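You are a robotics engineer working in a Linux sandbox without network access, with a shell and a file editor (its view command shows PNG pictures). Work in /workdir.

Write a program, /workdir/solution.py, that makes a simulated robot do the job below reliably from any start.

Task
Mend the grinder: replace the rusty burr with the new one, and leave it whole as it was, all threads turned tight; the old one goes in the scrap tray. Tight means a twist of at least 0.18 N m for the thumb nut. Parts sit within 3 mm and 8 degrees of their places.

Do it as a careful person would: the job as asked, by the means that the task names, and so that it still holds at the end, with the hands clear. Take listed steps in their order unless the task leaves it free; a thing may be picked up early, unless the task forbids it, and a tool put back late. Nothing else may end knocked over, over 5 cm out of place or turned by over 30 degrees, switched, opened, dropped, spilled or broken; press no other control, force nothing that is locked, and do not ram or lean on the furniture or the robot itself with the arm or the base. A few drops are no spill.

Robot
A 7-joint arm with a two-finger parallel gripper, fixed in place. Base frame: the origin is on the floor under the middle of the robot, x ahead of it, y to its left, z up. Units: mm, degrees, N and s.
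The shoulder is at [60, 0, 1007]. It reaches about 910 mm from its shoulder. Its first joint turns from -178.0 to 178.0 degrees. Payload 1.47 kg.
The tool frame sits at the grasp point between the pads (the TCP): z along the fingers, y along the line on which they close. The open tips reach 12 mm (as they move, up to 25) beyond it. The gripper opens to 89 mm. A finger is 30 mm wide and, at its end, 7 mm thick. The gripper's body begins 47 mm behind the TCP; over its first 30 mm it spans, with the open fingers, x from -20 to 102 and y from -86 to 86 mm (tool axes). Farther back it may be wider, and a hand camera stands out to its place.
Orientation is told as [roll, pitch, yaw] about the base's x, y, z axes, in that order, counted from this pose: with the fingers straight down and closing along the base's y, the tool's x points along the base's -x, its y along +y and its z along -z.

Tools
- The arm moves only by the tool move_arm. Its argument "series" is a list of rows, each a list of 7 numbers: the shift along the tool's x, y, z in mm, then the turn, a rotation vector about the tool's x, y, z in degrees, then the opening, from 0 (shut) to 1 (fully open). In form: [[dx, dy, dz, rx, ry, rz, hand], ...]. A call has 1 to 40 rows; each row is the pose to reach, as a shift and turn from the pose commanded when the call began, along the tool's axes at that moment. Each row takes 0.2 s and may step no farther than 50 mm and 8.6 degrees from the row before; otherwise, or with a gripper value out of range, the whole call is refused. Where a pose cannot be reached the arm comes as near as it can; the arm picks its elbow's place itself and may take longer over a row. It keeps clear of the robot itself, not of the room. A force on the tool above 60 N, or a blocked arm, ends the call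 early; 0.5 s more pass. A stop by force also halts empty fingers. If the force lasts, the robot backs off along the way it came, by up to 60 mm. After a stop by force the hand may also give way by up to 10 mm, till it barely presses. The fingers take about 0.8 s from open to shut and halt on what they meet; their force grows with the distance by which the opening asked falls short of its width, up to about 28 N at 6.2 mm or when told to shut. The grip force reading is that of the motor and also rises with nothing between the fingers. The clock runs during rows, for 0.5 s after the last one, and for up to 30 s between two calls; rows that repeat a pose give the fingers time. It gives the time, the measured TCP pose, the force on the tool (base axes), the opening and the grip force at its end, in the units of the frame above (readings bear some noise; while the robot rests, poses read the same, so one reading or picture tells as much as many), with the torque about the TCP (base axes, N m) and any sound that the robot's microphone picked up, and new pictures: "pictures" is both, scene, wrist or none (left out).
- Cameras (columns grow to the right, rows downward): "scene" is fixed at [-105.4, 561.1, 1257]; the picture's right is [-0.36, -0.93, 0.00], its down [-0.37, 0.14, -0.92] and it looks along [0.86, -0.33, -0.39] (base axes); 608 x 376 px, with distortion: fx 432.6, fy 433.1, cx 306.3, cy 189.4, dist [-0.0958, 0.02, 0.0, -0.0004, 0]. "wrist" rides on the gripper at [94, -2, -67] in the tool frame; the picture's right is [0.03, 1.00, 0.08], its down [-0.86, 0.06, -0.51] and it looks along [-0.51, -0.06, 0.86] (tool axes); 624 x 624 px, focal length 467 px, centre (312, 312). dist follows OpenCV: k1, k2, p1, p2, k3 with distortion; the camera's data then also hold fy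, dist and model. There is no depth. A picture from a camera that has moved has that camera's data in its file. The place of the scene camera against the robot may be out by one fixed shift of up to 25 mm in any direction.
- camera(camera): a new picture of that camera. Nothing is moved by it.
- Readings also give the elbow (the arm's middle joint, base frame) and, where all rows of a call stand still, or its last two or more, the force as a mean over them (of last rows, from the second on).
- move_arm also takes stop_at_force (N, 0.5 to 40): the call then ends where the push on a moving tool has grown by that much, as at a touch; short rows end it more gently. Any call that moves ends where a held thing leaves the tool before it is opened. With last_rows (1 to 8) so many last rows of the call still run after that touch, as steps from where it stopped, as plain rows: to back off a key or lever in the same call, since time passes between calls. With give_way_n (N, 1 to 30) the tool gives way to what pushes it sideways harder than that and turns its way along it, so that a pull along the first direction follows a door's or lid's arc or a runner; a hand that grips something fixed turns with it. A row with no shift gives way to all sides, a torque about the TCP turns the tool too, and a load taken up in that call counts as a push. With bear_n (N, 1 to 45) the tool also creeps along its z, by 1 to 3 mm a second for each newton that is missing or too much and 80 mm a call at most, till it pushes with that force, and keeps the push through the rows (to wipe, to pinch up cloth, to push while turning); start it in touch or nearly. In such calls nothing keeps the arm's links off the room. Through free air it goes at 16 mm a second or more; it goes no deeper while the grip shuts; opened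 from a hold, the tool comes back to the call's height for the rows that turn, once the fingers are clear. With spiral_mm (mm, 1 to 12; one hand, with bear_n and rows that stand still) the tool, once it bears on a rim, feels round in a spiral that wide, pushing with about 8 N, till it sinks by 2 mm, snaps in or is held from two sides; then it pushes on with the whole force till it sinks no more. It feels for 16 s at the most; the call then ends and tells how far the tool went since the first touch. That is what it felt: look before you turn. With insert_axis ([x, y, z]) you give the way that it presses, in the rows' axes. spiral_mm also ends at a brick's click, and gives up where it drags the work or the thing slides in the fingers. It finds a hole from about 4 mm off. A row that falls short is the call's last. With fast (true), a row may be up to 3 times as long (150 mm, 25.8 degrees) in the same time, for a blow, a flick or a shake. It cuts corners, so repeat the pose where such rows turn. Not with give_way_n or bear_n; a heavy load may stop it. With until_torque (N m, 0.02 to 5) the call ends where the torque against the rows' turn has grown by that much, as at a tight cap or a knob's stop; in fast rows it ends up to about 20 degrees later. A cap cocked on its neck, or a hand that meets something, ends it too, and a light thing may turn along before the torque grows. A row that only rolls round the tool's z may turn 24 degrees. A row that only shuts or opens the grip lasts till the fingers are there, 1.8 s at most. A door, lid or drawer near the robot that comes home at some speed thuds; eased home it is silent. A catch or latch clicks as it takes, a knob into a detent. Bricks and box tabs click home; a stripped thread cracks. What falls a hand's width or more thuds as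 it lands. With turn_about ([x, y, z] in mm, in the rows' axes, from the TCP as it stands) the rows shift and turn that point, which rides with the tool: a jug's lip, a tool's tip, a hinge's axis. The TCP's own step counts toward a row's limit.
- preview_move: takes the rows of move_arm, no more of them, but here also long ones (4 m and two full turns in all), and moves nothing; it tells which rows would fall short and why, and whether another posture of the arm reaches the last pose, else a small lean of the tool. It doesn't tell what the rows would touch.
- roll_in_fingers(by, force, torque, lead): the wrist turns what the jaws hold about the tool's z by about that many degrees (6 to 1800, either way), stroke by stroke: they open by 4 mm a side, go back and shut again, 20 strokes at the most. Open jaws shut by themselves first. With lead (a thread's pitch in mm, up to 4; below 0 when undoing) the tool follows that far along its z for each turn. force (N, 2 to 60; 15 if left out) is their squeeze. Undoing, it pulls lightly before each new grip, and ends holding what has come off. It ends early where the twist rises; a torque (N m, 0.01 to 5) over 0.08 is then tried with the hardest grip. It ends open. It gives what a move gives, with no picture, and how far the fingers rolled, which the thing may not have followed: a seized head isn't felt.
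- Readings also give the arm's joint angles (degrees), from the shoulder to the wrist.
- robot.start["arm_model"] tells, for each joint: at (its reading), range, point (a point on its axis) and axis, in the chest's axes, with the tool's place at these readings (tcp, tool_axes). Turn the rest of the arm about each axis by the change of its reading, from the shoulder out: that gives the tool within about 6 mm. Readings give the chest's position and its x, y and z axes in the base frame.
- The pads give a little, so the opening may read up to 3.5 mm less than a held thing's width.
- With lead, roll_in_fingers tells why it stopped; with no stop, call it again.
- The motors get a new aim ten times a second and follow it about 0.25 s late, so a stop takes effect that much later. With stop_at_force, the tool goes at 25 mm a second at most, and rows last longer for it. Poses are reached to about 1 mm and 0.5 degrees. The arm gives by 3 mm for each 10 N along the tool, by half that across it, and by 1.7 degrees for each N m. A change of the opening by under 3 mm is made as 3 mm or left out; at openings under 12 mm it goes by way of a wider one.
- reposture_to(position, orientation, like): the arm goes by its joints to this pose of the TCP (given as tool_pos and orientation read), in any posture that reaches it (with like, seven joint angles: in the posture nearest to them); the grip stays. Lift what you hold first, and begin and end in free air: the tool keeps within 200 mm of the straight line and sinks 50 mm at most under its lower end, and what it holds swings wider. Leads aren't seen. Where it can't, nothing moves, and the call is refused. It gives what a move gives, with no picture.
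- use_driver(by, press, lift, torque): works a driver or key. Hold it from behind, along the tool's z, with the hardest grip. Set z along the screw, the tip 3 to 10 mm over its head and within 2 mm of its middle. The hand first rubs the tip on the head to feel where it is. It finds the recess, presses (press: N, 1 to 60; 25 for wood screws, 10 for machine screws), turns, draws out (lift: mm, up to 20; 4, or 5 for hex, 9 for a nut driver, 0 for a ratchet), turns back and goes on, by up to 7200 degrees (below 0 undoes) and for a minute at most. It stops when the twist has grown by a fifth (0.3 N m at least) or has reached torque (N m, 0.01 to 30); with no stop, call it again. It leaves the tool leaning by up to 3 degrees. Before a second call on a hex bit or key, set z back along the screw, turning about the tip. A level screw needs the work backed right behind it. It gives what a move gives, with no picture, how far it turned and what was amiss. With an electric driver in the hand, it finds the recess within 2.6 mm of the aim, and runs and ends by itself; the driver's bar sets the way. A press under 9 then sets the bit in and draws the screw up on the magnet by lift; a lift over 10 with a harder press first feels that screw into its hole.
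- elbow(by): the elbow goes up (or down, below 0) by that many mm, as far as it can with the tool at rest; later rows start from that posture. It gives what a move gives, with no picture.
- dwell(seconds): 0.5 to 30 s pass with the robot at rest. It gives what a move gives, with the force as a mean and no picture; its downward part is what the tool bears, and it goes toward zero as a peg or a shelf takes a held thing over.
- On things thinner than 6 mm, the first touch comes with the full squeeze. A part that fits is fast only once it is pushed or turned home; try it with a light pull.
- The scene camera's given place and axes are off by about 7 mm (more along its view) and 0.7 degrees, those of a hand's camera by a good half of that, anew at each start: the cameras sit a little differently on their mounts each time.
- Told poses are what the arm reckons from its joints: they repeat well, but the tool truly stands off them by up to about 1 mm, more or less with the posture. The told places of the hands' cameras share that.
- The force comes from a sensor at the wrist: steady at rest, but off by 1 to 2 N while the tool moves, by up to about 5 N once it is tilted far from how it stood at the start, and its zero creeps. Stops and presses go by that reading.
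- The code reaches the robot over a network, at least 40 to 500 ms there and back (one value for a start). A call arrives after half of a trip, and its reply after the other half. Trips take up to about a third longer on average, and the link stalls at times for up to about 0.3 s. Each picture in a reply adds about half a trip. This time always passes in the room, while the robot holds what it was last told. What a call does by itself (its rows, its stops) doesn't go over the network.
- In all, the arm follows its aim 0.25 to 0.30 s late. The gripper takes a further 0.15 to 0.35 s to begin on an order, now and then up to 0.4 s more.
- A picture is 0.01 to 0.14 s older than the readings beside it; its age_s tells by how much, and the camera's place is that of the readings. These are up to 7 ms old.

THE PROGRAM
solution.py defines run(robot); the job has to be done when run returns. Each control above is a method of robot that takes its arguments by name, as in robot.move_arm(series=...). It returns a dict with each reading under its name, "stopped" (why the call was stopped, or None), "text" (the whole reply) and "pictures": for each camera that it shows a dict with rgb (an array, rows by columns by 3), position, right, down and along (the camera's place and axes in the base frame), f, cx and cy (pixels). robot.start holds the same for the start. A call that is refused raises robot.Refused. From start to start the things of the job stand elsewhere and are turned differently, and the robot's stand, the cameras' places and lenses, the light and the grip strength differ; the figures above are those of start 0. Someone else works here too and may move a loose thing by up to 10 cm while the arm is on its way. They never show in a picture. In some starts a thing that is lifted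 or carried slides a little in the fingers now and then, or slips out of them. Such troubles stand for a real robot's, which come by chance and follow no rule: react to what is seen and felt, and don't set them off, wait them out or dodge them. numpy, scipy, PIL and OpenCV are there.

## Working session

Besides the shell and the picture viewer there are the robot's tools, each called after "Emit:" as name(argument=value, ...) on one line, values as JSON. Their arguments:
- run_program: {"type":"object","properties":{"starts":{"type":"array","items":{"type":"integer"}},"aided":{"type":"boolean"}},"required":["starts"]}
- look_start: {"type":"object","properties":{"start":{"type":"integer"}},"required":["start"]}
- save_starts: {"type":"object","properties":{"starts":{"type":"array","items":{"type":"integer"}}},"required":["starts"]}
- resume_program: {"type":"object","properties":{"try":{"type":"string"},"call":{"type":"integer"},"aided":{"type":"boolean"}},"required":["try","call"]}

Start 0 reads:
clock: 0.0
tool_pos: [253.5, 294.5, 1152.1]
orientation: [-0.1, 0.0, 0.0]
contact_force: [-0.1, -0.1, -0.1]
ft_torque: [0.02, -0.01, 0.0]
gripper_width: 88.8
grasp_force: 0.0
joint angles: [56.5, -21.8, 0.2, 107.9, 0.0, 93.9, -123.3]
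elbow: [26.8, -49.9, 1299.1]
chest position: [0.1, 0.1, 1006.9]
chest axes: [[1.0, 0.0001, 0.0], [-0.0001, 1.0, 0.0], [0.0, 0.0, 1.0]]
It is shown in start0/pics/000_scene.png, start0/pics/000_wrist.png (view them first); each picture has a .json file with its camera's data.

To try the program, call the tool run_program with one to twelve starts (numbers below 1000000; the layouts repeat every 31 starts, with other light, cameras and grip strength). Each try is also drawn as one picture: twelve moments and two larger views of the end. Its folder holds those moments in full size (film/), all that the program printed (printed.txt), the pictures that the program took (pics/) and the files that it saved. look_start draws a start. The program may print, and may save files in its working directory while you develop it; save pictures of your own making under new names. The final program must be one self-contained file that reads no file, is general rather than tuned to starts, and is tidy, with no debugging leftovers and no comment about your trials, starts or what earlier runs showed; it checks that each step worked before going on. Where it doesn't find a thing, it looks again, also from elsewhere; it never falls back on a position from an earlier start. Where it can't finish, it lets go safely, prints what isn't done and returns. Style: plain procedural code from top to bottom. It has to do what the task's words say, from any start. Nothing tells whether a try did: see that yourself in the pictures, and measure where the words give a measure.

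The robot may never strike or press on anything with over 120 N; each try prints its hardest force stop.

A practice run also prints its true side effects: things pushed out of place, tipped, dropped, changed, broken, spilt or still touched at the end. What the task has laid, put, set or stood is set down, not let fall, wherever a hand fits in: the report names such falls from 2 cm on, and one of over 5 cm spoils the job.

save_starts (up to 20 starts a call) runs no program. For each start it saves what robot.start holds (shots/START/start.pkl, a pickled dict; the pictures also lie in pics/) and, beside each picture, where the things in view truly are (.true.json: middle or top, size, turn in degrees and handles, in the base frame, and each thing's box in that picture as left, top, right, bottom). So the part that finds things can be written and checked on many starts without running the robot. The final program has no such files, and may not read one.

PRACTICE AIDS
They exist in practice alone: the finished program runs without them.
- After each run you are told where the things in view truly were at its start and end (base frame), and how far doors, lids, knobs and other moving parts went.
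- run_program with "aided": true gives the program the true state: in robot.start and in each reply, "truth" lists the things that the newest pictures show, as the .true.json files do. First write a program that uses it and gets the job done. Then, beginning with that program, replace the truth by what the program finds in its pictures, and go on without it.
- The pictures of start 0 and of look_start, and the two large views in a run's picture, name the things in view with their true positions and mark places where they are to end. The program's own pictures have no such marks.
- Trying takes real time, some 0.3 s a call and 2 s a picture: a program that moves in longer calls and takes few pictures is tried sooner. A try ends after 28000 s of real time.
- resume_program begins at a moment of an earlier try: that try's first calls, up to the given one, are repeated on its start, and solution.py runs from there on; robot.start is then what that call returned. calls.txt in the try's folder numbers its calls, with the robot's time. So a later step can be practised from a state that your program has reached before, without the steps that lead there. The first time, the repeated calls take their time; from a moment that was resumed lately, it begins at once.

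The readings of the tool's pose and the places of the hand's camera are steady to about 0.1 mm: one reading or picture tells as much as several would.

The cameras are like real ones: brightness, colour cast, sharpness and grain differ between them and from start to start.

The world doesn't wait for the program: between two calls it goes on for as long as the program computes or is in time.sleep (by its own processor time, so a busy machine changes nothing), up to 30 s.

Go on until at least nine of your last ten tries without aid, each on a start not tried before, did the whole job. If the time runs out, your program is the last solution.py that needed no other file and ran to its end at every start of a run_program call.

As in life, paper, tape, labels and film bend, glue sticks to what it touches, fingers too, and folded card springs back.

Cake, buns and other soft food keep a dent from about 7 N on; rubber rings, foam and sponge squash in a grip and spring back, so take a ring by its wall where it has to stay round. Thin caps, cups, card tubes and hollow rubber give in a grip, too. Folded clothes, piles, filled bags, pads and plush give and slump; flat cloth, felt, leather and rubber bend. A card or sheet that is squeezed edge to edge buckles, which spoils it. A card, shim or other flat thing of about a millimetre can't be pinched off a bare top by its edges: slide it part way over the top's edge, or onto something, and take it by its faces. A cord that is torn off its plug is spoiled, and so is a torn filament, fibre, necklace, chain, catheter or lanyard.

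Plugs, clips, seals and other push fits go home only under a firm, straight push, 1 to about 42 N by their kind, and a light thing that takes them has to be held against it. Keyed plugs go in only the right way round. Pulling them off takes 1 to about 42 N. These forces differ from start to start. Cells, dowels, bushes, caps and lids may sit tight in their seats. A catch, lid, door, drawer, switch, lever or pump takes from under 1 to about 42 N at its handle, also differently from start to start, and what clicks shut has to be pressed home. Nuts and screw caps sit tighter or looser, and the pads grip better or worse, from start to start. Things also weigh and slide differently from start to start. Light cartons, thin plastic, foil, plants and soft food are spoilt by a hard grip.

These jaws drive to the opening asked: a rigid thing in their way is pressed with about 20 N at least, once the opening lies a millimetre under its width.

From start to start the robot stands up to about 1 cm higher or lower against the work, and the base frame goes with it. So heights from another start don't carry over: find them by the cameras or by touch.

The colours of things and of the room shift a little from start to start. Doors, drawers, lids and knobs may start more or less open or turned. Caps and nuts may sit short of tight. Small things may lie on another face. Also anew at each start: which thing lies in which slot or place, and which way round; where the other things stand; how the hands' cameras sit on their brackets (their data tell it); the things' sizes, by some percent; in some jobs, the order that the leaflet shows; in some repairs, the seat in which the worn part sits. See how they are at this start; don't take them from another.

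View /workdir/start0/pics/000_scene.png

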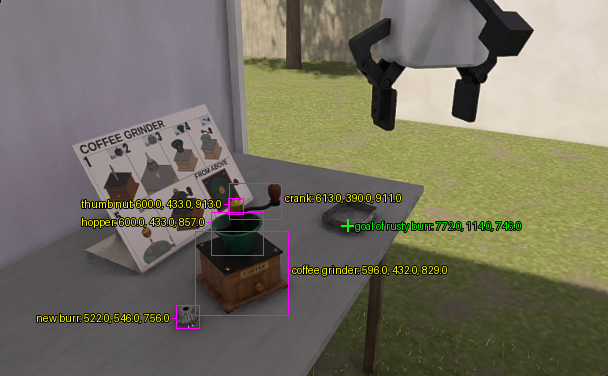

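View /workdir/start0/pics/000_wrist.png

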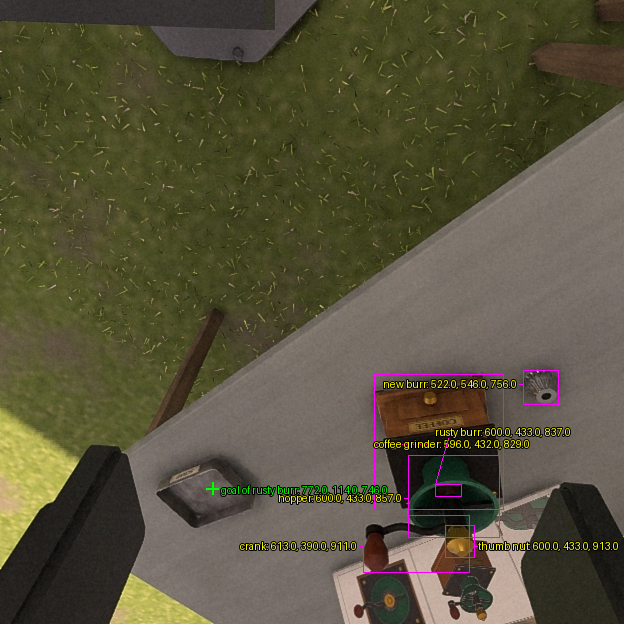

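```bash
cd /workdir; find . -type f | head -50; for f in start0/pics/*.json; do echo $f; cat $f; echo; done; nproc; free -g; python3 -c "import cv2, scipy, numpy; print(cv2.__version__, scipy.__version__, numpy.__version__)"; pip list 2>/dev/null
```

```text
./start0/pics/000_scene.png
./start0/pics/000_wrist.json
./start0/pics/000_scene.json
./start0/pics/000_wrist.png
start0/pics/000_scene.json
{"position": [-105.4, 561.1, 1257.0], "right": [-0.3552, -0.9348, 0.0], "down": [-0.3673, 0.1395, -0.9196], "along": [0.8596, -0.3266, -0.3929], "f": 432.6, "cx": 306.3, "cy": 189.4, "fy": 433.1, "dist": [-0.0958, 0.02, 0.0, -0.0004, 0], "model": "radial", "age_s": 0.05}
start0/pics/000_wrist.json
{"position": [159.7, 293.3, 1218.0], "right": [-0.0255, 0.9964, -0.0811], "down": [0.8593, 0.0633, 0.5075], "along": [0.5108, -0.0567, -0.8579], "f": 466.9, "cx": 312.0, "cy": 312.0, "age_s": 0.043}
2
               total        used        free      shared  buff/cache   available
Mem:               3           0           3           0           0           3
Swap:              0           0           0
4.12.0 1.16.1 2.3.5
```

Emit:
save_starts(starts=[0,1,2,3,4,5,6,7,8,9,10,11,12,13,14,15])

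```text
shots/0: start.pkl, pics/000_scene.true.json, pics/000_wrist.true.json
shots/1: start.pkl, pics/000_scene.true.json, pics/000_wrist.true.json
shots/2: start.pkl, pics/000_scene.true.json, pics/000_wrist.true.json
shots/3: start.pkl, pics/000_scene.true.json, pics/000_wrist.true.json
shots/4: start.pkl, pics/000_scene.true.json, pics/000_wrist.true.json
shots/5: start.pkl, pics/000_scene.true.json, pics/000_wrist.true.json
shots/6: start.pkl, pics/000_scene.true.json, pics/000_wrist.true.json
shots/7: start.pkl, pics/000_scene.true.json, pics/000_wrist.true.json
shots/8: start.pkl, pics/000_scene.true.json, pics/000_wrist.true.json
shots/9: start.pkl, pics/000_scene.true.json, pics/000_wrist.true.json
shots/10: start.pkl, pics/000_scene.true.json, pics/000_wrist.true.json
shots/11: start.pkl, pics/000_scene.true.json, pics/000_wrist.true.json
shots/12: start.pkl, pics/000_scene.true.json, pics/000_wrist.true.json
shots/13: start.pkl, pics/000_scene.true.json, pics/000_wrist.true.json
shots/14: start.pkl, pics/000_scene.true.json, pics/000_wrist.true.json
shots/15: start.pkl, pics/000_scene.true.json, pics/000_wrist.true.json
```

Emit:
save_starts(starts=[16,17,18,19,20,21,22,23,24,25,26,27,28,29,30])

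```text
shots/16: start.pkl, pics/000_scene.true.json, pics/000_wrist.true.json
shots/17: start.pkl, pics/000_scene.true.json, pics/000_wrist.true.json
shots/18: start.pkl, pics/000_scene.true.json, pics/000_wrist.true.json
shots/19: start.pkl, pics/000_scene.true.json, pics/000_wrist.true.json
shots/20: start.pkl, pics/000_scene.true.json, pics/000_wrist.true.json
shots/21: start.pkl, pics/000_scene.true.json, pics/000_wrist.true.json
shots/22: start.pkl, pics/000_scene.true.json, pics/000_wrist.true.json
shots/23: start.pkl, pics/000_scene.true.json, pics/000_wrist.true.json
shots/24: start.pkl, pics/000_scene.true.json, pics/000_wrist.true.json
shots/25: start.pkl, pics/000_scene.true.json, pics/000_wrist.true.json
shots/26: start.pkl, pics/000_scene.true.json, pics/000_wrist.true.json
shots/27: start.pkl, pics/000_scene.true.json, pics/000_wrist.true.json
shots/28: start.pkl, pics/000_scene.true.json, pics/000_wrist.true.json
shots/29: start.pkl, pics/000_scene.true.json, pics/000_wrist.true.json
shots/30: start.pkl, pics/000_scene.true.json, pics/000_wrist.true.json
```

```bash
cd /workdir; mkdir -p dev; cat > dev/mont.py <<'E'
import cv2, numpy as np, sys
def mont(files, cols, out, scale=1.0):
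    ims=[cv2.imread(f) if isinstance(f,str) else f for f in files]
    ims=[cv2.resize(i,None,fx=scale,fy=scale,interpolation=cv2.INTER_AREA if scale<1 else cv2.INTER_CUBIC) for i in ims]
    h=max(i.shape[0] for i in ims); w=max(i.shape[1] for i in ims)
    rows=(len(ims)+cols-1)//cols
    M=np.zeros((rows*h,cols*w,3),np.uint8)
    for k,i in enumerate(ims):
        M[k//cols*h:k//cols*h+i.shape[0],k%cols*w:k%cols*w+i.shape[1]]=i
    cv2.imwrite(out,M)
if __name__=='__main__':
    mont(sys.argv[4:],int(sys.argv[2]),sys.argv[1],float(sys.argv[3]))
E
python3 dev/mont.py /tmp/a.png 3 1 shots/{0,1,2,3,4,5,6,7,8,9,10,11}/pics/000_scene.png
python3 dev/mont.py /tmp/b.png 4 0.75 shots/{0,1,2,3,4,5,6,7,8,9,10,11}/pics/000_wrist.png
python3 - <<'E'
import json,pickle
for s in range(31):
    d=pickle.load(open(f'shots/{s}/start.pkl','rb'))
    T={}
    for c in ('scene','wrist'):
        for t in json.load(open(f'shots/{s}/pics/000_{c}.true.json'))['things']: T[t['name']]=t
    print(s,d['tool_pos'],d['orientation'],d['pictures']['scene']['position'])
    for n,t in T.items(): print('    ',n,t.get('centre',t.get('top')),t['size'],t['yaw'],t.get('tilt'),t.get('foot_top_z'))
E
```

```text
0 [253.5, 294.5, 1152.1] [-0.1, 0.0, 0.0] [-105.4  561.1 1257. ]
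     coffee grinder [596.0, 432.0, 829.0] [134.0, 142.0, 173.0] -73.0 0 [742.0, 915.0]
     new burr [522.0, 546.0, 756.0] [38.0, 36.0, 26.0] -162.0 0 [742.0, 769.0]
     hopper [600.0, 433.0, 857.0] [95.0, 95.0, 66.0] -73.0 0 [823.0, 890.0]
     crank [613.0, 390.0, 911.0] [108.0, 26.0, 43.0] -73.0 0 [890.0, 933.0]
     thumb nut [600.0, 433.0, 913.0] [26.0, 26.0, 25.0] -73.0 0 [900.0, 925.0]
     rusty burr [600.0, 433.0, 837.0] [38.0, 36.0, 26.0] -73.0 0 [823.0, 850.0]
     mill scrap [772.0, 114.0, 746.0] [115.0, 94.0] -56.0 None None
1 [391.2, -4.0, 1117.0] [0.0, 0.0, -0.1] [-408.4  924.1 1184.2]
     coffee grinder [535.0, 237.0, 834.0] [138.0, 146.0, 178.0] -91.0 0 [745.0, 923.0]
     new burr [450.0, 423.0, 759.0] [39.0, 37.0, 27.0] -9.0 0 [745.0, 772.0]
     hopper [539.0, 237.0, 863.0] [98.0, 98.0, 68.0] -91.0 0 [828.0, 897.0]
     crank [538.0, 191.0, 919.0] [112.0, 27.0, 44.0] -91.0 0 [897.0, 941.0]
     thumb nut [539.0, 237.0, 920.0] [27.0, 27.0, 26.0] -91.0 0 [907.0, 933.0]
     mill scrap [741.0, 44.0, 749.0] [121.0, 91.0] -45.0 None None
2 [381.7, 373.3, 1086.9] [0.1, 0.0, 0.2] [-992.4  795.9 1249.4]
     coffee grinder [539.0, 457.0, 812.0] [125.0, 133.0, 161.0] -96.0 0 [731.0, 892.0]
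     new burr [310.0, 608.0, 743.0] [35.0, 33.0, 25.0] -106.0 0 [731.0, 756.0]
     hopper [542.0, 456.0, 838.0] [89.0, 89.0, 62.0] -96.0 0 [807.0, 869.0]
     crank [538.0, 414.0, 888.0] [101.0, 25.0, 40.0] -96.0 1 [867.0, 909.0]
     thumb nut [542.0, 456.0, 890.0] [25.0, 25.0, 24.0] 64.0 0 [879.0, 902.0]
     rusty burr [542.0, 456.0, 819.0] [35.0, 33.0, 25.0] -96.0 0 [807.0, 831.0]
     mill scrap [694.0, 240.0, 735.0] [122.0, 88.0] -30.0 None None
3 [445.3, -125.9, 1066.1] [0.0, 0.0, 0.0] [ -46.8  592.6 1279.7]
     coffee grinder [673.0, 305.0, 812.0] [125.0, 133.0, 162.0] -15.0 0 [731.0, 893.0]
     new burr [537.0, 425.0, 743.0] [35.0, 33.0, 25.0] 33.0 0 [731.0, 755.0]
     hopper [674.0, 308.0, 838.0] [89.0, 89.0, 62.0] -15.0 0 [807.0, 869.0]
     crank [716.0, 297.0, 886.0] [102.0, 25.0, 40.0] -15.0 5 [862.0, 910.0]
     thumb nut [674.0, 308.0, 892.0] [25.0, 25.0, 24.0] 28.0 0 [880.0, 904.0]
     mill scrap [768.0, 113.0, 734.0] [115.0, 93.0] -59.0 None None
4 [107.8, 370.5, 1163.8] [0.0, -0.1, 0.0] [-321.3  521.8 1114.5]
     coffee grinder [472.0, 374.0, 822.0] [130.0, 138.0, 168.0] -52.0 0 [738.0, 906.0]
     new burr [491.0, 573.0, 751.0] [36.0, 35.0, 26.0] -122.0 0 [738.0, 764.0]
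     hopper [475.0, 377.0, 849.0] [92.0, 92.0, 65.0] -52.0 0 [817.0, 881.0]
     crank [503.0, 342.0, 900.0] [105.0, 26.0, 41.0] -52.0 4 [876.0, 924.0]
     thumb nut [475.0, 377.0, 904.0] [26.0, 26.0, 25.0] 29.0 0 [892.0, 917.0]
     rusty burr [475.0, 377.0, 829.0] [36.0, 35.0, 26.0] -52.0 0 [817.0, 842.0]
     mill scrap [722.0, 105.0, 742.0] [116.0, 88.0] -47.0 None None
5 [375.2, 182.4, 1092.8] [0.0, 0.0, 0.0] [-235.5  634.6 1199.1]
     coffee grinder [444.0, 572.0, 826.0] [124.0, 132.0, 160.0] -133.0 0 [745.0, 906.0]
     new burr [338.0, 463.0, 758.0] [35.0, 33.0, 24.0] -33.0 0 [745.0, 770.0]
     hopper [447.0, 569.0, 851.0] [88.0, 88.0, 62.0] -133.0 0 [821.0, 882.0]
     crank [417.0, 538.0, 899.0] [101.0, 24.0, 39.0] -133.0 4 [876.0, 923.0]
     thumb nut [447.0, 569.0, 905.0] [24.0, 24.0, 24.0] 73.0 0 [893.0, 917.0]
     mill scrap [608.0, 127.0, 749.0] [117.0, 87.0] -42.0 None None
     scrap tray [608.0, 127.0, 758.0] [122.0, 93.0, 24.0] -42.0 0 [745.0, 770.0]
6 [389.4, 41.3, 1156.7] [-0.1, 0.0, 0.0] [ 902.4 -426.1 1126.1]
     coffee grinder [594.0, 362.0, 837.0] [138.0, 147.0, 179.0] -44.0 0 [748.0, 926.0]
     new burr [326.0, 384.0, 761.0] [39.0, 37.0, 27.0] -120.0 0 [748.0, 775.0]
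     hopper [597.0, 366.0, 866.0] [98.0, 98.0, 69.0] -44.0 0 [831.0, 900.0]
     crank [631.0, 332.0, 920.0] [112.0, 27.0, 44.0] -44.0 3 [895.0, 945.0]
     thumb nut [597.0, 365.0, 925.0] [27.0, 27.0, 26.0] 11.0 0 [912.0, 938.0]
     rusty burr [597.0, 366.0, 845.0] [39.0, 37.0, 27.0] -44.0 0 [831.0, 859.0]
     mill scrap [683.0, 135.0, 752.0] [119.0, 87.0] -38.0 None None
7 [470.4, 252.6, 1086.1] [0.0, 0.0, 0.0] [-185.7  619.7 1205.1]
     coffee grinder [497.0, 335.0, 827.0] [138.0, 146.0, 178.0] -41.0 0 [738.0, 916.0]
     new burr [302.0, 379.0, 751.0] [39.0, 37.0, 27.0] -56.0 0 [738.0, 765.0]
     hopper [500.0, 338.0, 856.0] [98.0, 98.0, 69.0] -41.0 0 [821.0, 890.0]
     crank [535.0, 308.0, 912.0] [112.0, 27.0, 44.0] -41.0 0 [890.0, 934.0]
     thumb nut [500.0, 338.0, 913.0] [27.0, 27.0, 26.0] -41.0 0 [900.0, 926.0]
     rusty burr [500.0, 338.0, 835.0] [39.0, 37.0, 27.0] -41.0 0 [821.0, 849.0]
     mill scrap [747.0, -49.0, 742.0] [116.0, 90.0] -45.0 None None
8 [385.8, -65.9, 1138.8] [0.1, 0.1, 0.1] [ 795.4 -435.6 1281.3]
     coffee grinder [551.0, 351.0, 824.0] [130.0, 137.0, 167.0] -130.0 0 [741.0, 908.0]
     new burr [351.0, 378.0, 753.0] [36.0, 35.0, 26.0] 176.0 0 [741.0, 766.0]
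     hopper [554.0, 348.0, 851.0] [92.0, 92.0, 64.0] -130.0 0 [819.0, 884.0]
     crank [526.0, 314.0, 902.0] [105.0, 26.0, 41.0] -130.0 4 [877.0, 926.0]
     thumb nut [554.0, 348.0, 907.0] [26.0, 26.0, 25.0] 23.0 0 [895.0, 919.0]
     mill scrap [648.0, 147.0, 745.0] [118.0, 89.0] -29.0 None None
9 [474.4, 245.1, 1089.2] [0.0, 0.0, 0.0] [-670.9  350.3 1220. ]
     coffee grinder [600.0, 387.0, 815.0] [128.0, 135.0, 165.0] -58.0 0 [733.0, 898.0]
     new burr [360.0, 676.0, 745.0] [36.0, 34.0, 25.0] 66.0 0 [733.0, 758.0]
     hopper [603.0, 389.0, 842.0] [91.0, 91.0, 63.0] -58.0 0 [810.0, 873.0]
     crank [626.0, 353.0, 893.0] [103.0, 25.0, 41.0] -58.0 1 [872.0, 914.0]
     thumb nut [603.0, 389.0, 896.0] [25.0, 25.0, 24.0] 77.0 0 [883.0, 908.0]
     rusty burr [603.0, 389.0, 823.0] [36.0, 34.0, 25.0] -58.0 0 [810.0, 835.0]
     mill scrap [714.0, 138.0, 736.0] [120.0, 92.0] -58.0 None None
     scrap tray [714.0, 138.0, 744.0] [126.0, 98.0, 23.0] -58.0 0 [733.0, 756.0]
10 [389.0, -43.6, 1163.8] [0.0, 0.0, -0.1] [ 766.7 -495.5 1105. ]
     coffee grinder [582.0, 356.0, 833.0] [134.0, 143.0, 174.0] -114.0 0 [746.0, 920.0]
     new burr [380.0, 427.0, 760.0] [38.0, 36.0, 26.0] 72.0 0 [746.0, 773.0]
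     hopper [586.0, 354.0, 861.0] [96.0, 96.0, 67.0] -114.0 0 [828.0, 895.0]
     crank [568.0, 313.0, 916.0] [109.0, 26.0, 43.0] -114.0 0 [895.0, 937.0]
     thumb nut [586.0, 354.0, 918.0] [26.0, 26.0, 25.0] -114.0 0 [905.0, 930.0]
     mill scrap [668.0, 107.0, 750.0] [123.0, 88.0] -45.0 None None
11 [217.8, 447.7, 1137.3] [0.0, 0.0, -0.1] [-237.3  500.2 1254.7]
     coffee grinder [427.0, 342.0, 818.0] [128.0, 136.0, 166.0] -49.0 0 [735.0, 901.0]
     new burr [309.0, 497.0, 748.0] [36.0, 34.0, 25.0] -46.0 0 [735.0, 760.0]
     hopper [430.0, 344.0, 845.0] [91.0, 91.0, 64.0] -49.0 0 [813.0, 877.0]
     crank [458.0, 312.0, 897.0] [104.0, 25.0, 41.0] -49.0 0 [876.0, 917.0]
     thumb nut [430.0, 344.0, 898.0] [25.0, 25.0, 24.0] -49.0 0 [886.0, 910.0]
     rusty burr [430.0, 344.0, 825.0] [36.0, 34.0, 25.0] -49.0 0 [813.0, 838.0]
     mill scrap [661.0, 98.0, 739.0] [115.0, 88.0] -36.0 None None
12 [371.8, 174.0, 1161.2] [0.0, 0.0, -0.1] [1189.9 -272.5 1225.6]
     coffee grinder [553.0, 329.0, 832.0] [132.0, 140.0, 170.0] 13.0 0 [747.0, 917.0]
     new burr [374.0, 423.0, 760.0] [37.0, 35.0, 26.0] 100.0 0 [747.0, 773.0]
     hopper [552.0, 333.0, 860.0] [94.0, 94.0, 65.0] 13.0 0 [827.0, 892.0]
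     crank [595.0, 343.0, 913.0] [107.0, 26.0, 42.0] 13.0 0 [892.0, 934.0]
     thumb nut [552.0, 333.0, 915.0] [26.0, 26.0, 25.0] 13.0 0 [902.0, 927.0]
     rusty burr [552.0, 333.0, 840.0] [37.0, 35.0, 26.0] 13.0 0 [827.0, 853.0]
     mill scrap [729.0, 44.0, 751.0] [116.0, 91.0] -36.0 None None
13 [383.8, 77.7, 1079.7] [0.0, 0.0, 0.0] [ 581.4 -371.4 1159.9]
     coffee grinder [454.0, 574.0, 824.0] [132.0, 140.0, 170.0] -61.0 0 [739.0, 909.0]
     new burr [179.0, 610.0, 752.0] [37.0, 35.0, 26.0] -156.0 0 [739.0, 765.0]
     hopper [457.0, 576.0, 851.0] [94.0, 94.0, 65.0] -61.0 0 [819.0, 884.0]
     crank [479.0, 536.0, 902.0] [107.0, 26.0, 42.0] -61.0 5 [877.0, 927.0]
     thumb nut [457.0, 576.0, 908.0] [26.0, 26.0, 25.0] -99.0 0 [896.0, 921.0]
     mill scrap [626.0, 219.0, 743.0] [115.0, 94.0] -45.0 None None
     scrap tray [626.0, 219.0, 751.0] [121.0, 100.0, 24.0] -45.0 0 [739.0, 763.0]
14 [109.0, 501.3, 1102.1] [0.0, 0.0, 0.0] [ 732.3 -783.5 1293.5]
     coffee grinder [501.0, 431.0, 825.0] [133.0, 141.0, 171.0] 14.0 0 [739.0, 910.0]
     new burr [284.0, 476.0, 752.0] [37.0, 35.0, 26.0] 81.0 0 [739.0, 765.0]
     hopper [500.0, 435.0, 852.0] [94.0, 94.0, 66.0] 14.0 0 [819.0, 885.0]
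     crank [543.0, 446.0, 906.0] [108.0, 26.0, 42.0] 14.0 0 [885.0, 928.0]
     thumb nut [500.0, 435.0, 908.0] [26.0, 26.0, 25.0] 14.0 0 [895.0, 920.0]
     rusty burr [500.0, 435.0, 832.0] [37.0, 35.0, 26.0] 14.0 0 [819.0, 846.0]
     mill scrap [776.0, 167.0, 743.0] [119.0, 91.0] -30.0 None None
15 [264.2, 382.2, 1075.3] [-0.1, 0.0, 0.1] [-153.4  570.5 1079.5]
     coffee grinder [526.0, 397.0, 820.0] [123.0, 130.0, 159.0] -38.0 0 [740.0, 899.0]
     new burr [433.0, 315.0, 753.0] [34.0, 33.0, 24.0] -179.0 0 [740.0, 765.0]
     hopper [528.0, 400.0, 845.0] [87.0, 87.0, 61.0] -38.0 0 [815.0, 876.0]
     crank [561.0, 375.0, 896.0] [100.0, 24.0, 39.0] -38.0 0 [876.0, 915.0]
     thumb nut [528.0, 400.0, 897.0] [24.0, 24.0, 23.0] -38.0 0 [885.0, 909.0]
     rusty burr [528.0, 400.0, 827.0] [34.0, 33.0, 24.0] -38.0 0 [815.0, 839.0]
16 [392.6, -67.3, 1155.7] [0.0, 0.0, 0.3] [-229.1  553.  1199.4]
     coffee grinder [597.0, 418.0, 829.0] [123.0, 130.0, 159.0] -22.0 0 [750.0, 908.0]
     new burr [343.0, 451.0, 762.0] [34.0, 33.0, 24.0] -123.0 0 [750.0, 774.0]
     hopper [599.0, 421.0, 855.0] [87.0, 87.0, 61.0] -22.0 0 [824.0, 885.0]
     crank [638.0, 405.0, 902.0] [99.0, 24.0, 39.0] -22.0 4 [879.0, 926.0]
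     thumb nut [599.0, 421.0, 908.0] [24.0, 24.0, 23.0] 180.0 0 [896.0, 919.0]
     mill scrap [710.0, 116.0, 754.0] [119.0, 89.0] -52.0 None None
17 [281.3, 323.1, 1061.3] [0.0, 0.0, 0.0] [ 718.2 -462.  1164. ]
     coffee grinder [518.0, 350.0, 811.0] [123.0, 130.0, 158.0] -47.0 0 [731.0, 890.0]
     new burr [250.0, 440.0, 744.0] [34.0, 33.0, 24.0] 142.0 0 [732.0, 756.0]
     hopper [521.0, 352.0, 836.0] [87.0, 87.0, 61.0] -47.0 0 [806.0, 867.0]
     crank [550.0, 321.0, 884.0] [99.0, 24.0, 39.0] -47.0 4 [861.0, 907.0]
     thumb nut [521.0, 352.0, 889.0] [24.0, 24.0, 23.0] 133.0 0 [877.0, 901.0]
     rusty burr [521.0, 352.0, 818.0] [34.0, 33.0, 24.0] -47.0 0 [806.0, 830.0]
     mill scrap [623.0, 134.0, 735.0] [117.0, 92.0] -41.0 None None
18 [37.8, 454.3, 1141.5] [0.1, -0.1, 0.0] [1064.1 -600.5 1259.5]
     coffee grinder [433.0, 417.0, 834.0] [135.0, 143.0, 174.0] -1.0 0 [747.0, 921.0]
     new burr [219.0, 449.0, 760.0] [38.0, 36.0, 27.0] -92.0 0 [747.0, 774.0]
     hopper [433.0, 421.0, 862.0] [96.0, 96.0, 67.0] -1.0 0 [829.0, 896.0]
     crank [480.0, 421.0, 915.0] [109.0, 27.0, 43.0] -1.0 4 [889.0, 940.0]
     thumb nut [433.0, 421.0, 920.0] [27.0, 27.0, 26.0] -160.0 0 [908.0, 933.0]
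     rusty burr [433.0, 421.0, 842.0] [38.0, 36.0, 27.0] -1.0 0 [829.0, 855.0]
     mill scrap [612.0, 170.0, 751.0] [116.0, 89.0] -33.0 None None
19 [324.4, 299.2, 1167.8] [0.0, 0.0, 0.0] [  64.5  926.5 1320.3]
     coffee grinder [472.0, 396.0, 828.0] [128.0, 135.0, 165.0] -40.0 0 [746.0, 911.0]
     new burr [321.0, 427.0, 758.0] [36.0, 34.0, 25.0] -35.0 0 [746.0, 771.0]
     hopper [475.0, 399.0, 855.0] [91.0, 91.0, 63.0] -40.0 0 [823.0, 886.0]
     crank [509.0, 371.0, 905.0] [104.0, 25.0, 41.0] -40.0 3 [882.0, 928.0]
     thumb nut [475.0, 399.0, 909.0] [25.0, 25.0, 24.0] -3.0 0 [897.0, 921.0]
     rusty burr [475.0, 399.0, 836.0] [36.0, 34.0, 25.0] -40.0 0 [823.0, 848.0]
     mill scrap [672.0, 83.0, 749.0] [123.0, 91.0] -43.0 None None
20 [461.2, 46.3, 1112.2] [-0.1, 0.1, -0.1] [-136.   419.  1280.6]
     coffee grinder [615.0, 209.0, 816.0] [122.0, 129.0, 157.0] 5.0 0 [738.0, 895.0]
     new burr [420.0, 470.0, 750.0] [34.0, 32.0, 24.0] 130.0 0 [738.0, 762.0]
     hopper [615.0, 213.0, 842.0] [87.0, 87.0, 61.0] 5.0 0 [812.0, 872.0]
     crank [656.0, 216.0, 891.0] [99.0, 24.0, 39.0] 5.0 1 [871.0, 911.0]
     thumb nut [615.0, 213.0, 893.0] [24.0, 24.0, 23.0] 128.0 0 [882.0, 905.0]
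     rusty burr [615.0, 213.0, 824.0] [34.0, 32.0, 24.0] 5.0 0 [812.0, 836.0]
     mill scrap [775.0, -2.0, 742.0] [124.0, 90.0] -49.0 None None
21 [371.6, 276.1, 1123.8] [0.0, -0.1, 0.0] [-600.9  551.2 1246.2]
     coffee grinder [490.0, 451.0, 824.0] [129.0, 137.0, 167.0] -6.0 0 [741.0, 908.0]
     new burr [307.0, 623.0, 753.0] [36.0, 34.0, 25.0] 73.0 0 [741.0, 766.0]
     hopper [490.0, 455.0, 851.0] [92.0, 92.0, 64.0] -6.0 0 [819.0, 883.0]
     crank [533.0, 450.0, 904.0] [105.0, 25.0, 41.0] -6.0 0 [883.0, 924.0]
     thumb nut [490.0, 455.0, 905.0] [25.0, 25.0, 24.0] -6.0 0 [893.0, 918.0]
     rusty burr [490.0, 455.0, 832.0] [36.0, 34.0, 25.0] -6.0 0 [819.0, 845.0]
     mill scrap [729.0, 228.0, 744.0] [118.0, 91.0] -24.0 None None
22 [347.5, 305.6, 1128.6] [0.0, 0.0, 0.0] [ 985.4 -292.5 1144.2]
     coffee grinder [363.0, 513.0, 823.0] [139.0, 147.0, 179.0] -37.0 0 [734.0, 913.0]
     new burr [404.0, 317.0, 747.0] [39.0, 37.0, 27.0] -2.0 0 [734.0, 761.0]
     hopper [365.0, 516.0, 852.0] [99.0, 99.0, 69.0] -37.0 0 [818.0, 887.0]
     crank [403.0, 488.0, 909.0] [113.0, 27.0, 44.0] -37.0 0 [887.0, 931.0]
     thumb nut [365.0, 516.0, 910.0] [27.0, 27.0, 26.0] -37.0 0 [897.0, 924.0]
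     rusty burr [365.0, 516.0, 831.0] [39.0, 37.0, 27.0] -37.0 0 [818.0, 845.0]
     mill scrap [629.0, 122.0, 738.0] [122.0, 89.0] -32.0 None None
23 [374.8, 113.3, 1086.1] [0.0, 0.0, 0.1] [ 982.  -443.1 1248.3]
     coffee grinder [609.0, 333.0, 818.0] [135.0, 143.0, 174.0] -113.0 0 [731.0, 905.0]
     new burr [364.0, 436.0, 744.0] [38.0, 36.0, 27.0] -65.0 0 [731.0, 758.0]
     hopper [613.0, 331.0, 846.0] [96.0, 96.0, 67.0] -113.0 0 [813.0, 880.0]
     crank [595.0, 289.0, 901.0] [109.0, 27.0, 43.0] -113.0 1 [878.0, 923.0]
     thumb nut [613.0, 331.0, 903.0] [27.0, 27.0, 26.0] 20.0 0 [891.0, 916.0]
     rusty burr [613.0, 331.0, 826.0] [38.0, 36.0, 27.0] -113.0 0 [813.0, 839.0]
     mill scrap [769.0, 55.0, 735.0] [123.0, 91.0] -54.0 None None
24 [338.3, 203.8, 1113.1] [0.0, 0.0, 0.0] [-229.8  325.5 1202.8]
     coffee grinder [442.0, 487.0, 826.0] [129.0, 137.0, 167.0] -70.0 0 [743.0, 909.0]
     new burr [319.0, 597.0, 756.0] [36.0, 34.0, 25.0] 97.0 0 [743.0, 768.0]
     hopper [446.0, 488.0, 853.0] [92.0, 92.0, 64.0] -70.0 0 [821.0, 885.0]
     crank [461.0, 446.0, 903.0] [105.0, 25.0, 41.0] -70.0 4 [879.0, 928.0]
     thumb nut [446.0, 488.0, 909.0] [25.0, 25.0, 24.0] 29.0 0 [897.0, 921.0]
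     mill scrap [721.0, 266.0, 747.0] [123.0, 89.0] -28.0 None None
25 [359.9, 166.6, 1161.3] [-0.1, 0.0, -0.1] [ 876.8 -416.  1177.7]
     coffee grinder [552.0, 347.0, 837.0] [138.0, 146.0, 178.0] 23.0 0 [748.0, 926.0]
     new burr [300.0, 528.0, 761.0] [39.0, 37.0, 27.0] 124.0 0 [748.0, 775.0]
     hopper [551.0, 351.0, 866.0] [98.0, 98.0, 69.0] 23.0 0 [832.0, 900.0]
     crank [593.0, 369.0, 922.0] [112.0, 27.0, 44.0] 23.0 0 [900.0, 944.0]
     thumb nut [551.0, 351.0, 924.0] [27.0, 27.0, 26.0] 23.0 0 [911.0, 937.0]
     rusty burr [551.0, 351.0, 845.0] [39.0, 37.0, 27.0] 23.0 0 [832.0, 859.0]
     mill scrap [710.0, 137.0, 752.0] [119.0, 93.0] -41.0 None None
26 [369.5, 129.8, 1125.5] [0.0, 0.0, 0.0] [ 1126.4 -1140.2  1200. ]
     coffee grinder [423.0, 556.0, 833.0] [132.0, 140.0, 171.0] -28.0 0 [748.0, 919.0]
     new burr [487.0, 311.0, 761.0] [37.0, 35.0, 26.0] 2.0 0 [748.0, 774.0]
     hopper [425.0, 560.0, 861.0] [94.0, 94.0, 66.0] -28.0 0 [828.0, 894.0]
     crank [464.0, 539.0, 915.0] [107.0, 26.0, 42.0] -28.0 0 [894.0, 936.0]
     thumb nut [425.0, 560.0, 916.0] [26.0, 26.0, 25.0] -28.0 0 [904.0, 929.0]
     mill scrap [736.0, 127.0, 752.0] [117.0, 88.0] -27.0 None None
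27 [438.6, 198.5, 1154.8] [0.0, 0.0, 0.0] [ 925.7 -258.9 1083. ]
     coffee grinder [239.0, 537.0, 814.0] [123.0, 131.0, 159.0] -7.0 0 [735.0, 894.0]
     new burr [509.0, 370.0, 747.0] [35.0, 33.0, 24.0] 83.0 0 [735.0, 759.0]
     hopper [239.0, 541.0, 840.0] [88.0, 88.0, 61.0] -7.0 0 [809.0, 871.0]
     crank [281.0, 535.0, 888.0] [100.0, 24.0, 39.0] -7.0 4 [865.0, 911.0]
     thumb nut [239.0, 541.0, 893.0] [24.0, 24.0, 23.0] -171.0 0 [881.0, 905.0]
     mill scrap [626.0, 207.0, 739.0] [120.0, 94.0] -56.0 None None
28 [392.1, 354.3, 1130.4] [0.0, 0.0, 0.0] [-529.9  884.1 1312.6]
     coffee grinder [572.0, 277.0, 829.0] [128.0, 135.0, 165.0] -61.0 0 [747.0, 912.0]
     new burr [402.0, 478.0, 760.0] [36.0, 34.0, 25.0] -66.0 0 [747.0, 772.0]
     hopper [576.0, 279.0, 856.0] [91.0, 91.0, 63.0] -61.0 0 [824.0, 888.0]
     crank [597.0, 241.0, 907.0] [103.0, 25.0, 41.0] -61.0 1 [886.0, 929.0]
     thumb nut [576.0, 279.0, 910.0] [25.0, 25.0, 24.0] 112.0 0 [898.0, 922.0]
     rusty burr [576.0, 279.0, 837.0] [36.0, 34.0, 25.0] -61.0 0 [824.0, 849.0]
     mill scrap [669.0, 106.0, 751.0] [118.0, 89.0] -47.0 None None
29 [344.7, 309.0, 1156.5] [0.0, 0.0, 0.0] [ 729.6 -506.4 1253.2]
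     coffee grinder [624.0, 363.0, 835.0] [135.0, 144.0, 175.0] -20.0 0 [747.0, 923.0]
     new burr [443.0, 458.0, 761.0] [38.0, 36.0, 27.0] 5.0 0 [748.0, 774.0]
     hopper [626.0, 367.0, 863.0] [96.0, 96.0, 67.0] -20.0 0 [830.0, 897.0]
     crank [668.0, 351.0, 919.0] [110.0, 27.0, 43.0] -20.0 0 [897.0, 940.0]
     thumb nut [626.0, 367.0, 920.0] [27.0, 27.0, 26.0] -20.0 0 [907.0, 933.0]
     rusty burr [626.0, 367.0, 843.0] [38.0, 36.0, 27.0] -20.0 0 [830.0, 856.0]
     mill scrap [740.0, 109.0, 751.0] [118.0, 88.0] -62.0 None None
30 [433.8, 27.3, 1106.1] [0.0, 0.0, 0.2] [ 860.5 -388.7 1187.4]
     coffee grinder [550.0, 458.0, 820.0] [131.0, 139.0, 169.0] -36.0 0 [736.0, 904.0]
     new burr [459.0, 363.0, 749.0] [37.0, 35.0, 26.0] 6.0 0 [736.0, 761.0]
     hopper [552.0, 461.0, 847.0] [93.0, 93.0, 65.0] -36.0 0 [815.0, 880.0]
     crank [588.0, 435.0, 900.0] [106.0, 26.0, 42.0] -36.0 1 [878.0, 922.0]
     thumb nut [552.0, 461.0, 903.0] [26.0, 26.0, 25.0] 139.0 0 [890.0, 915.0]
     mill scrap [568.0, 288.0, 740.0] [123.0, 91.0] 33.0 None None
```

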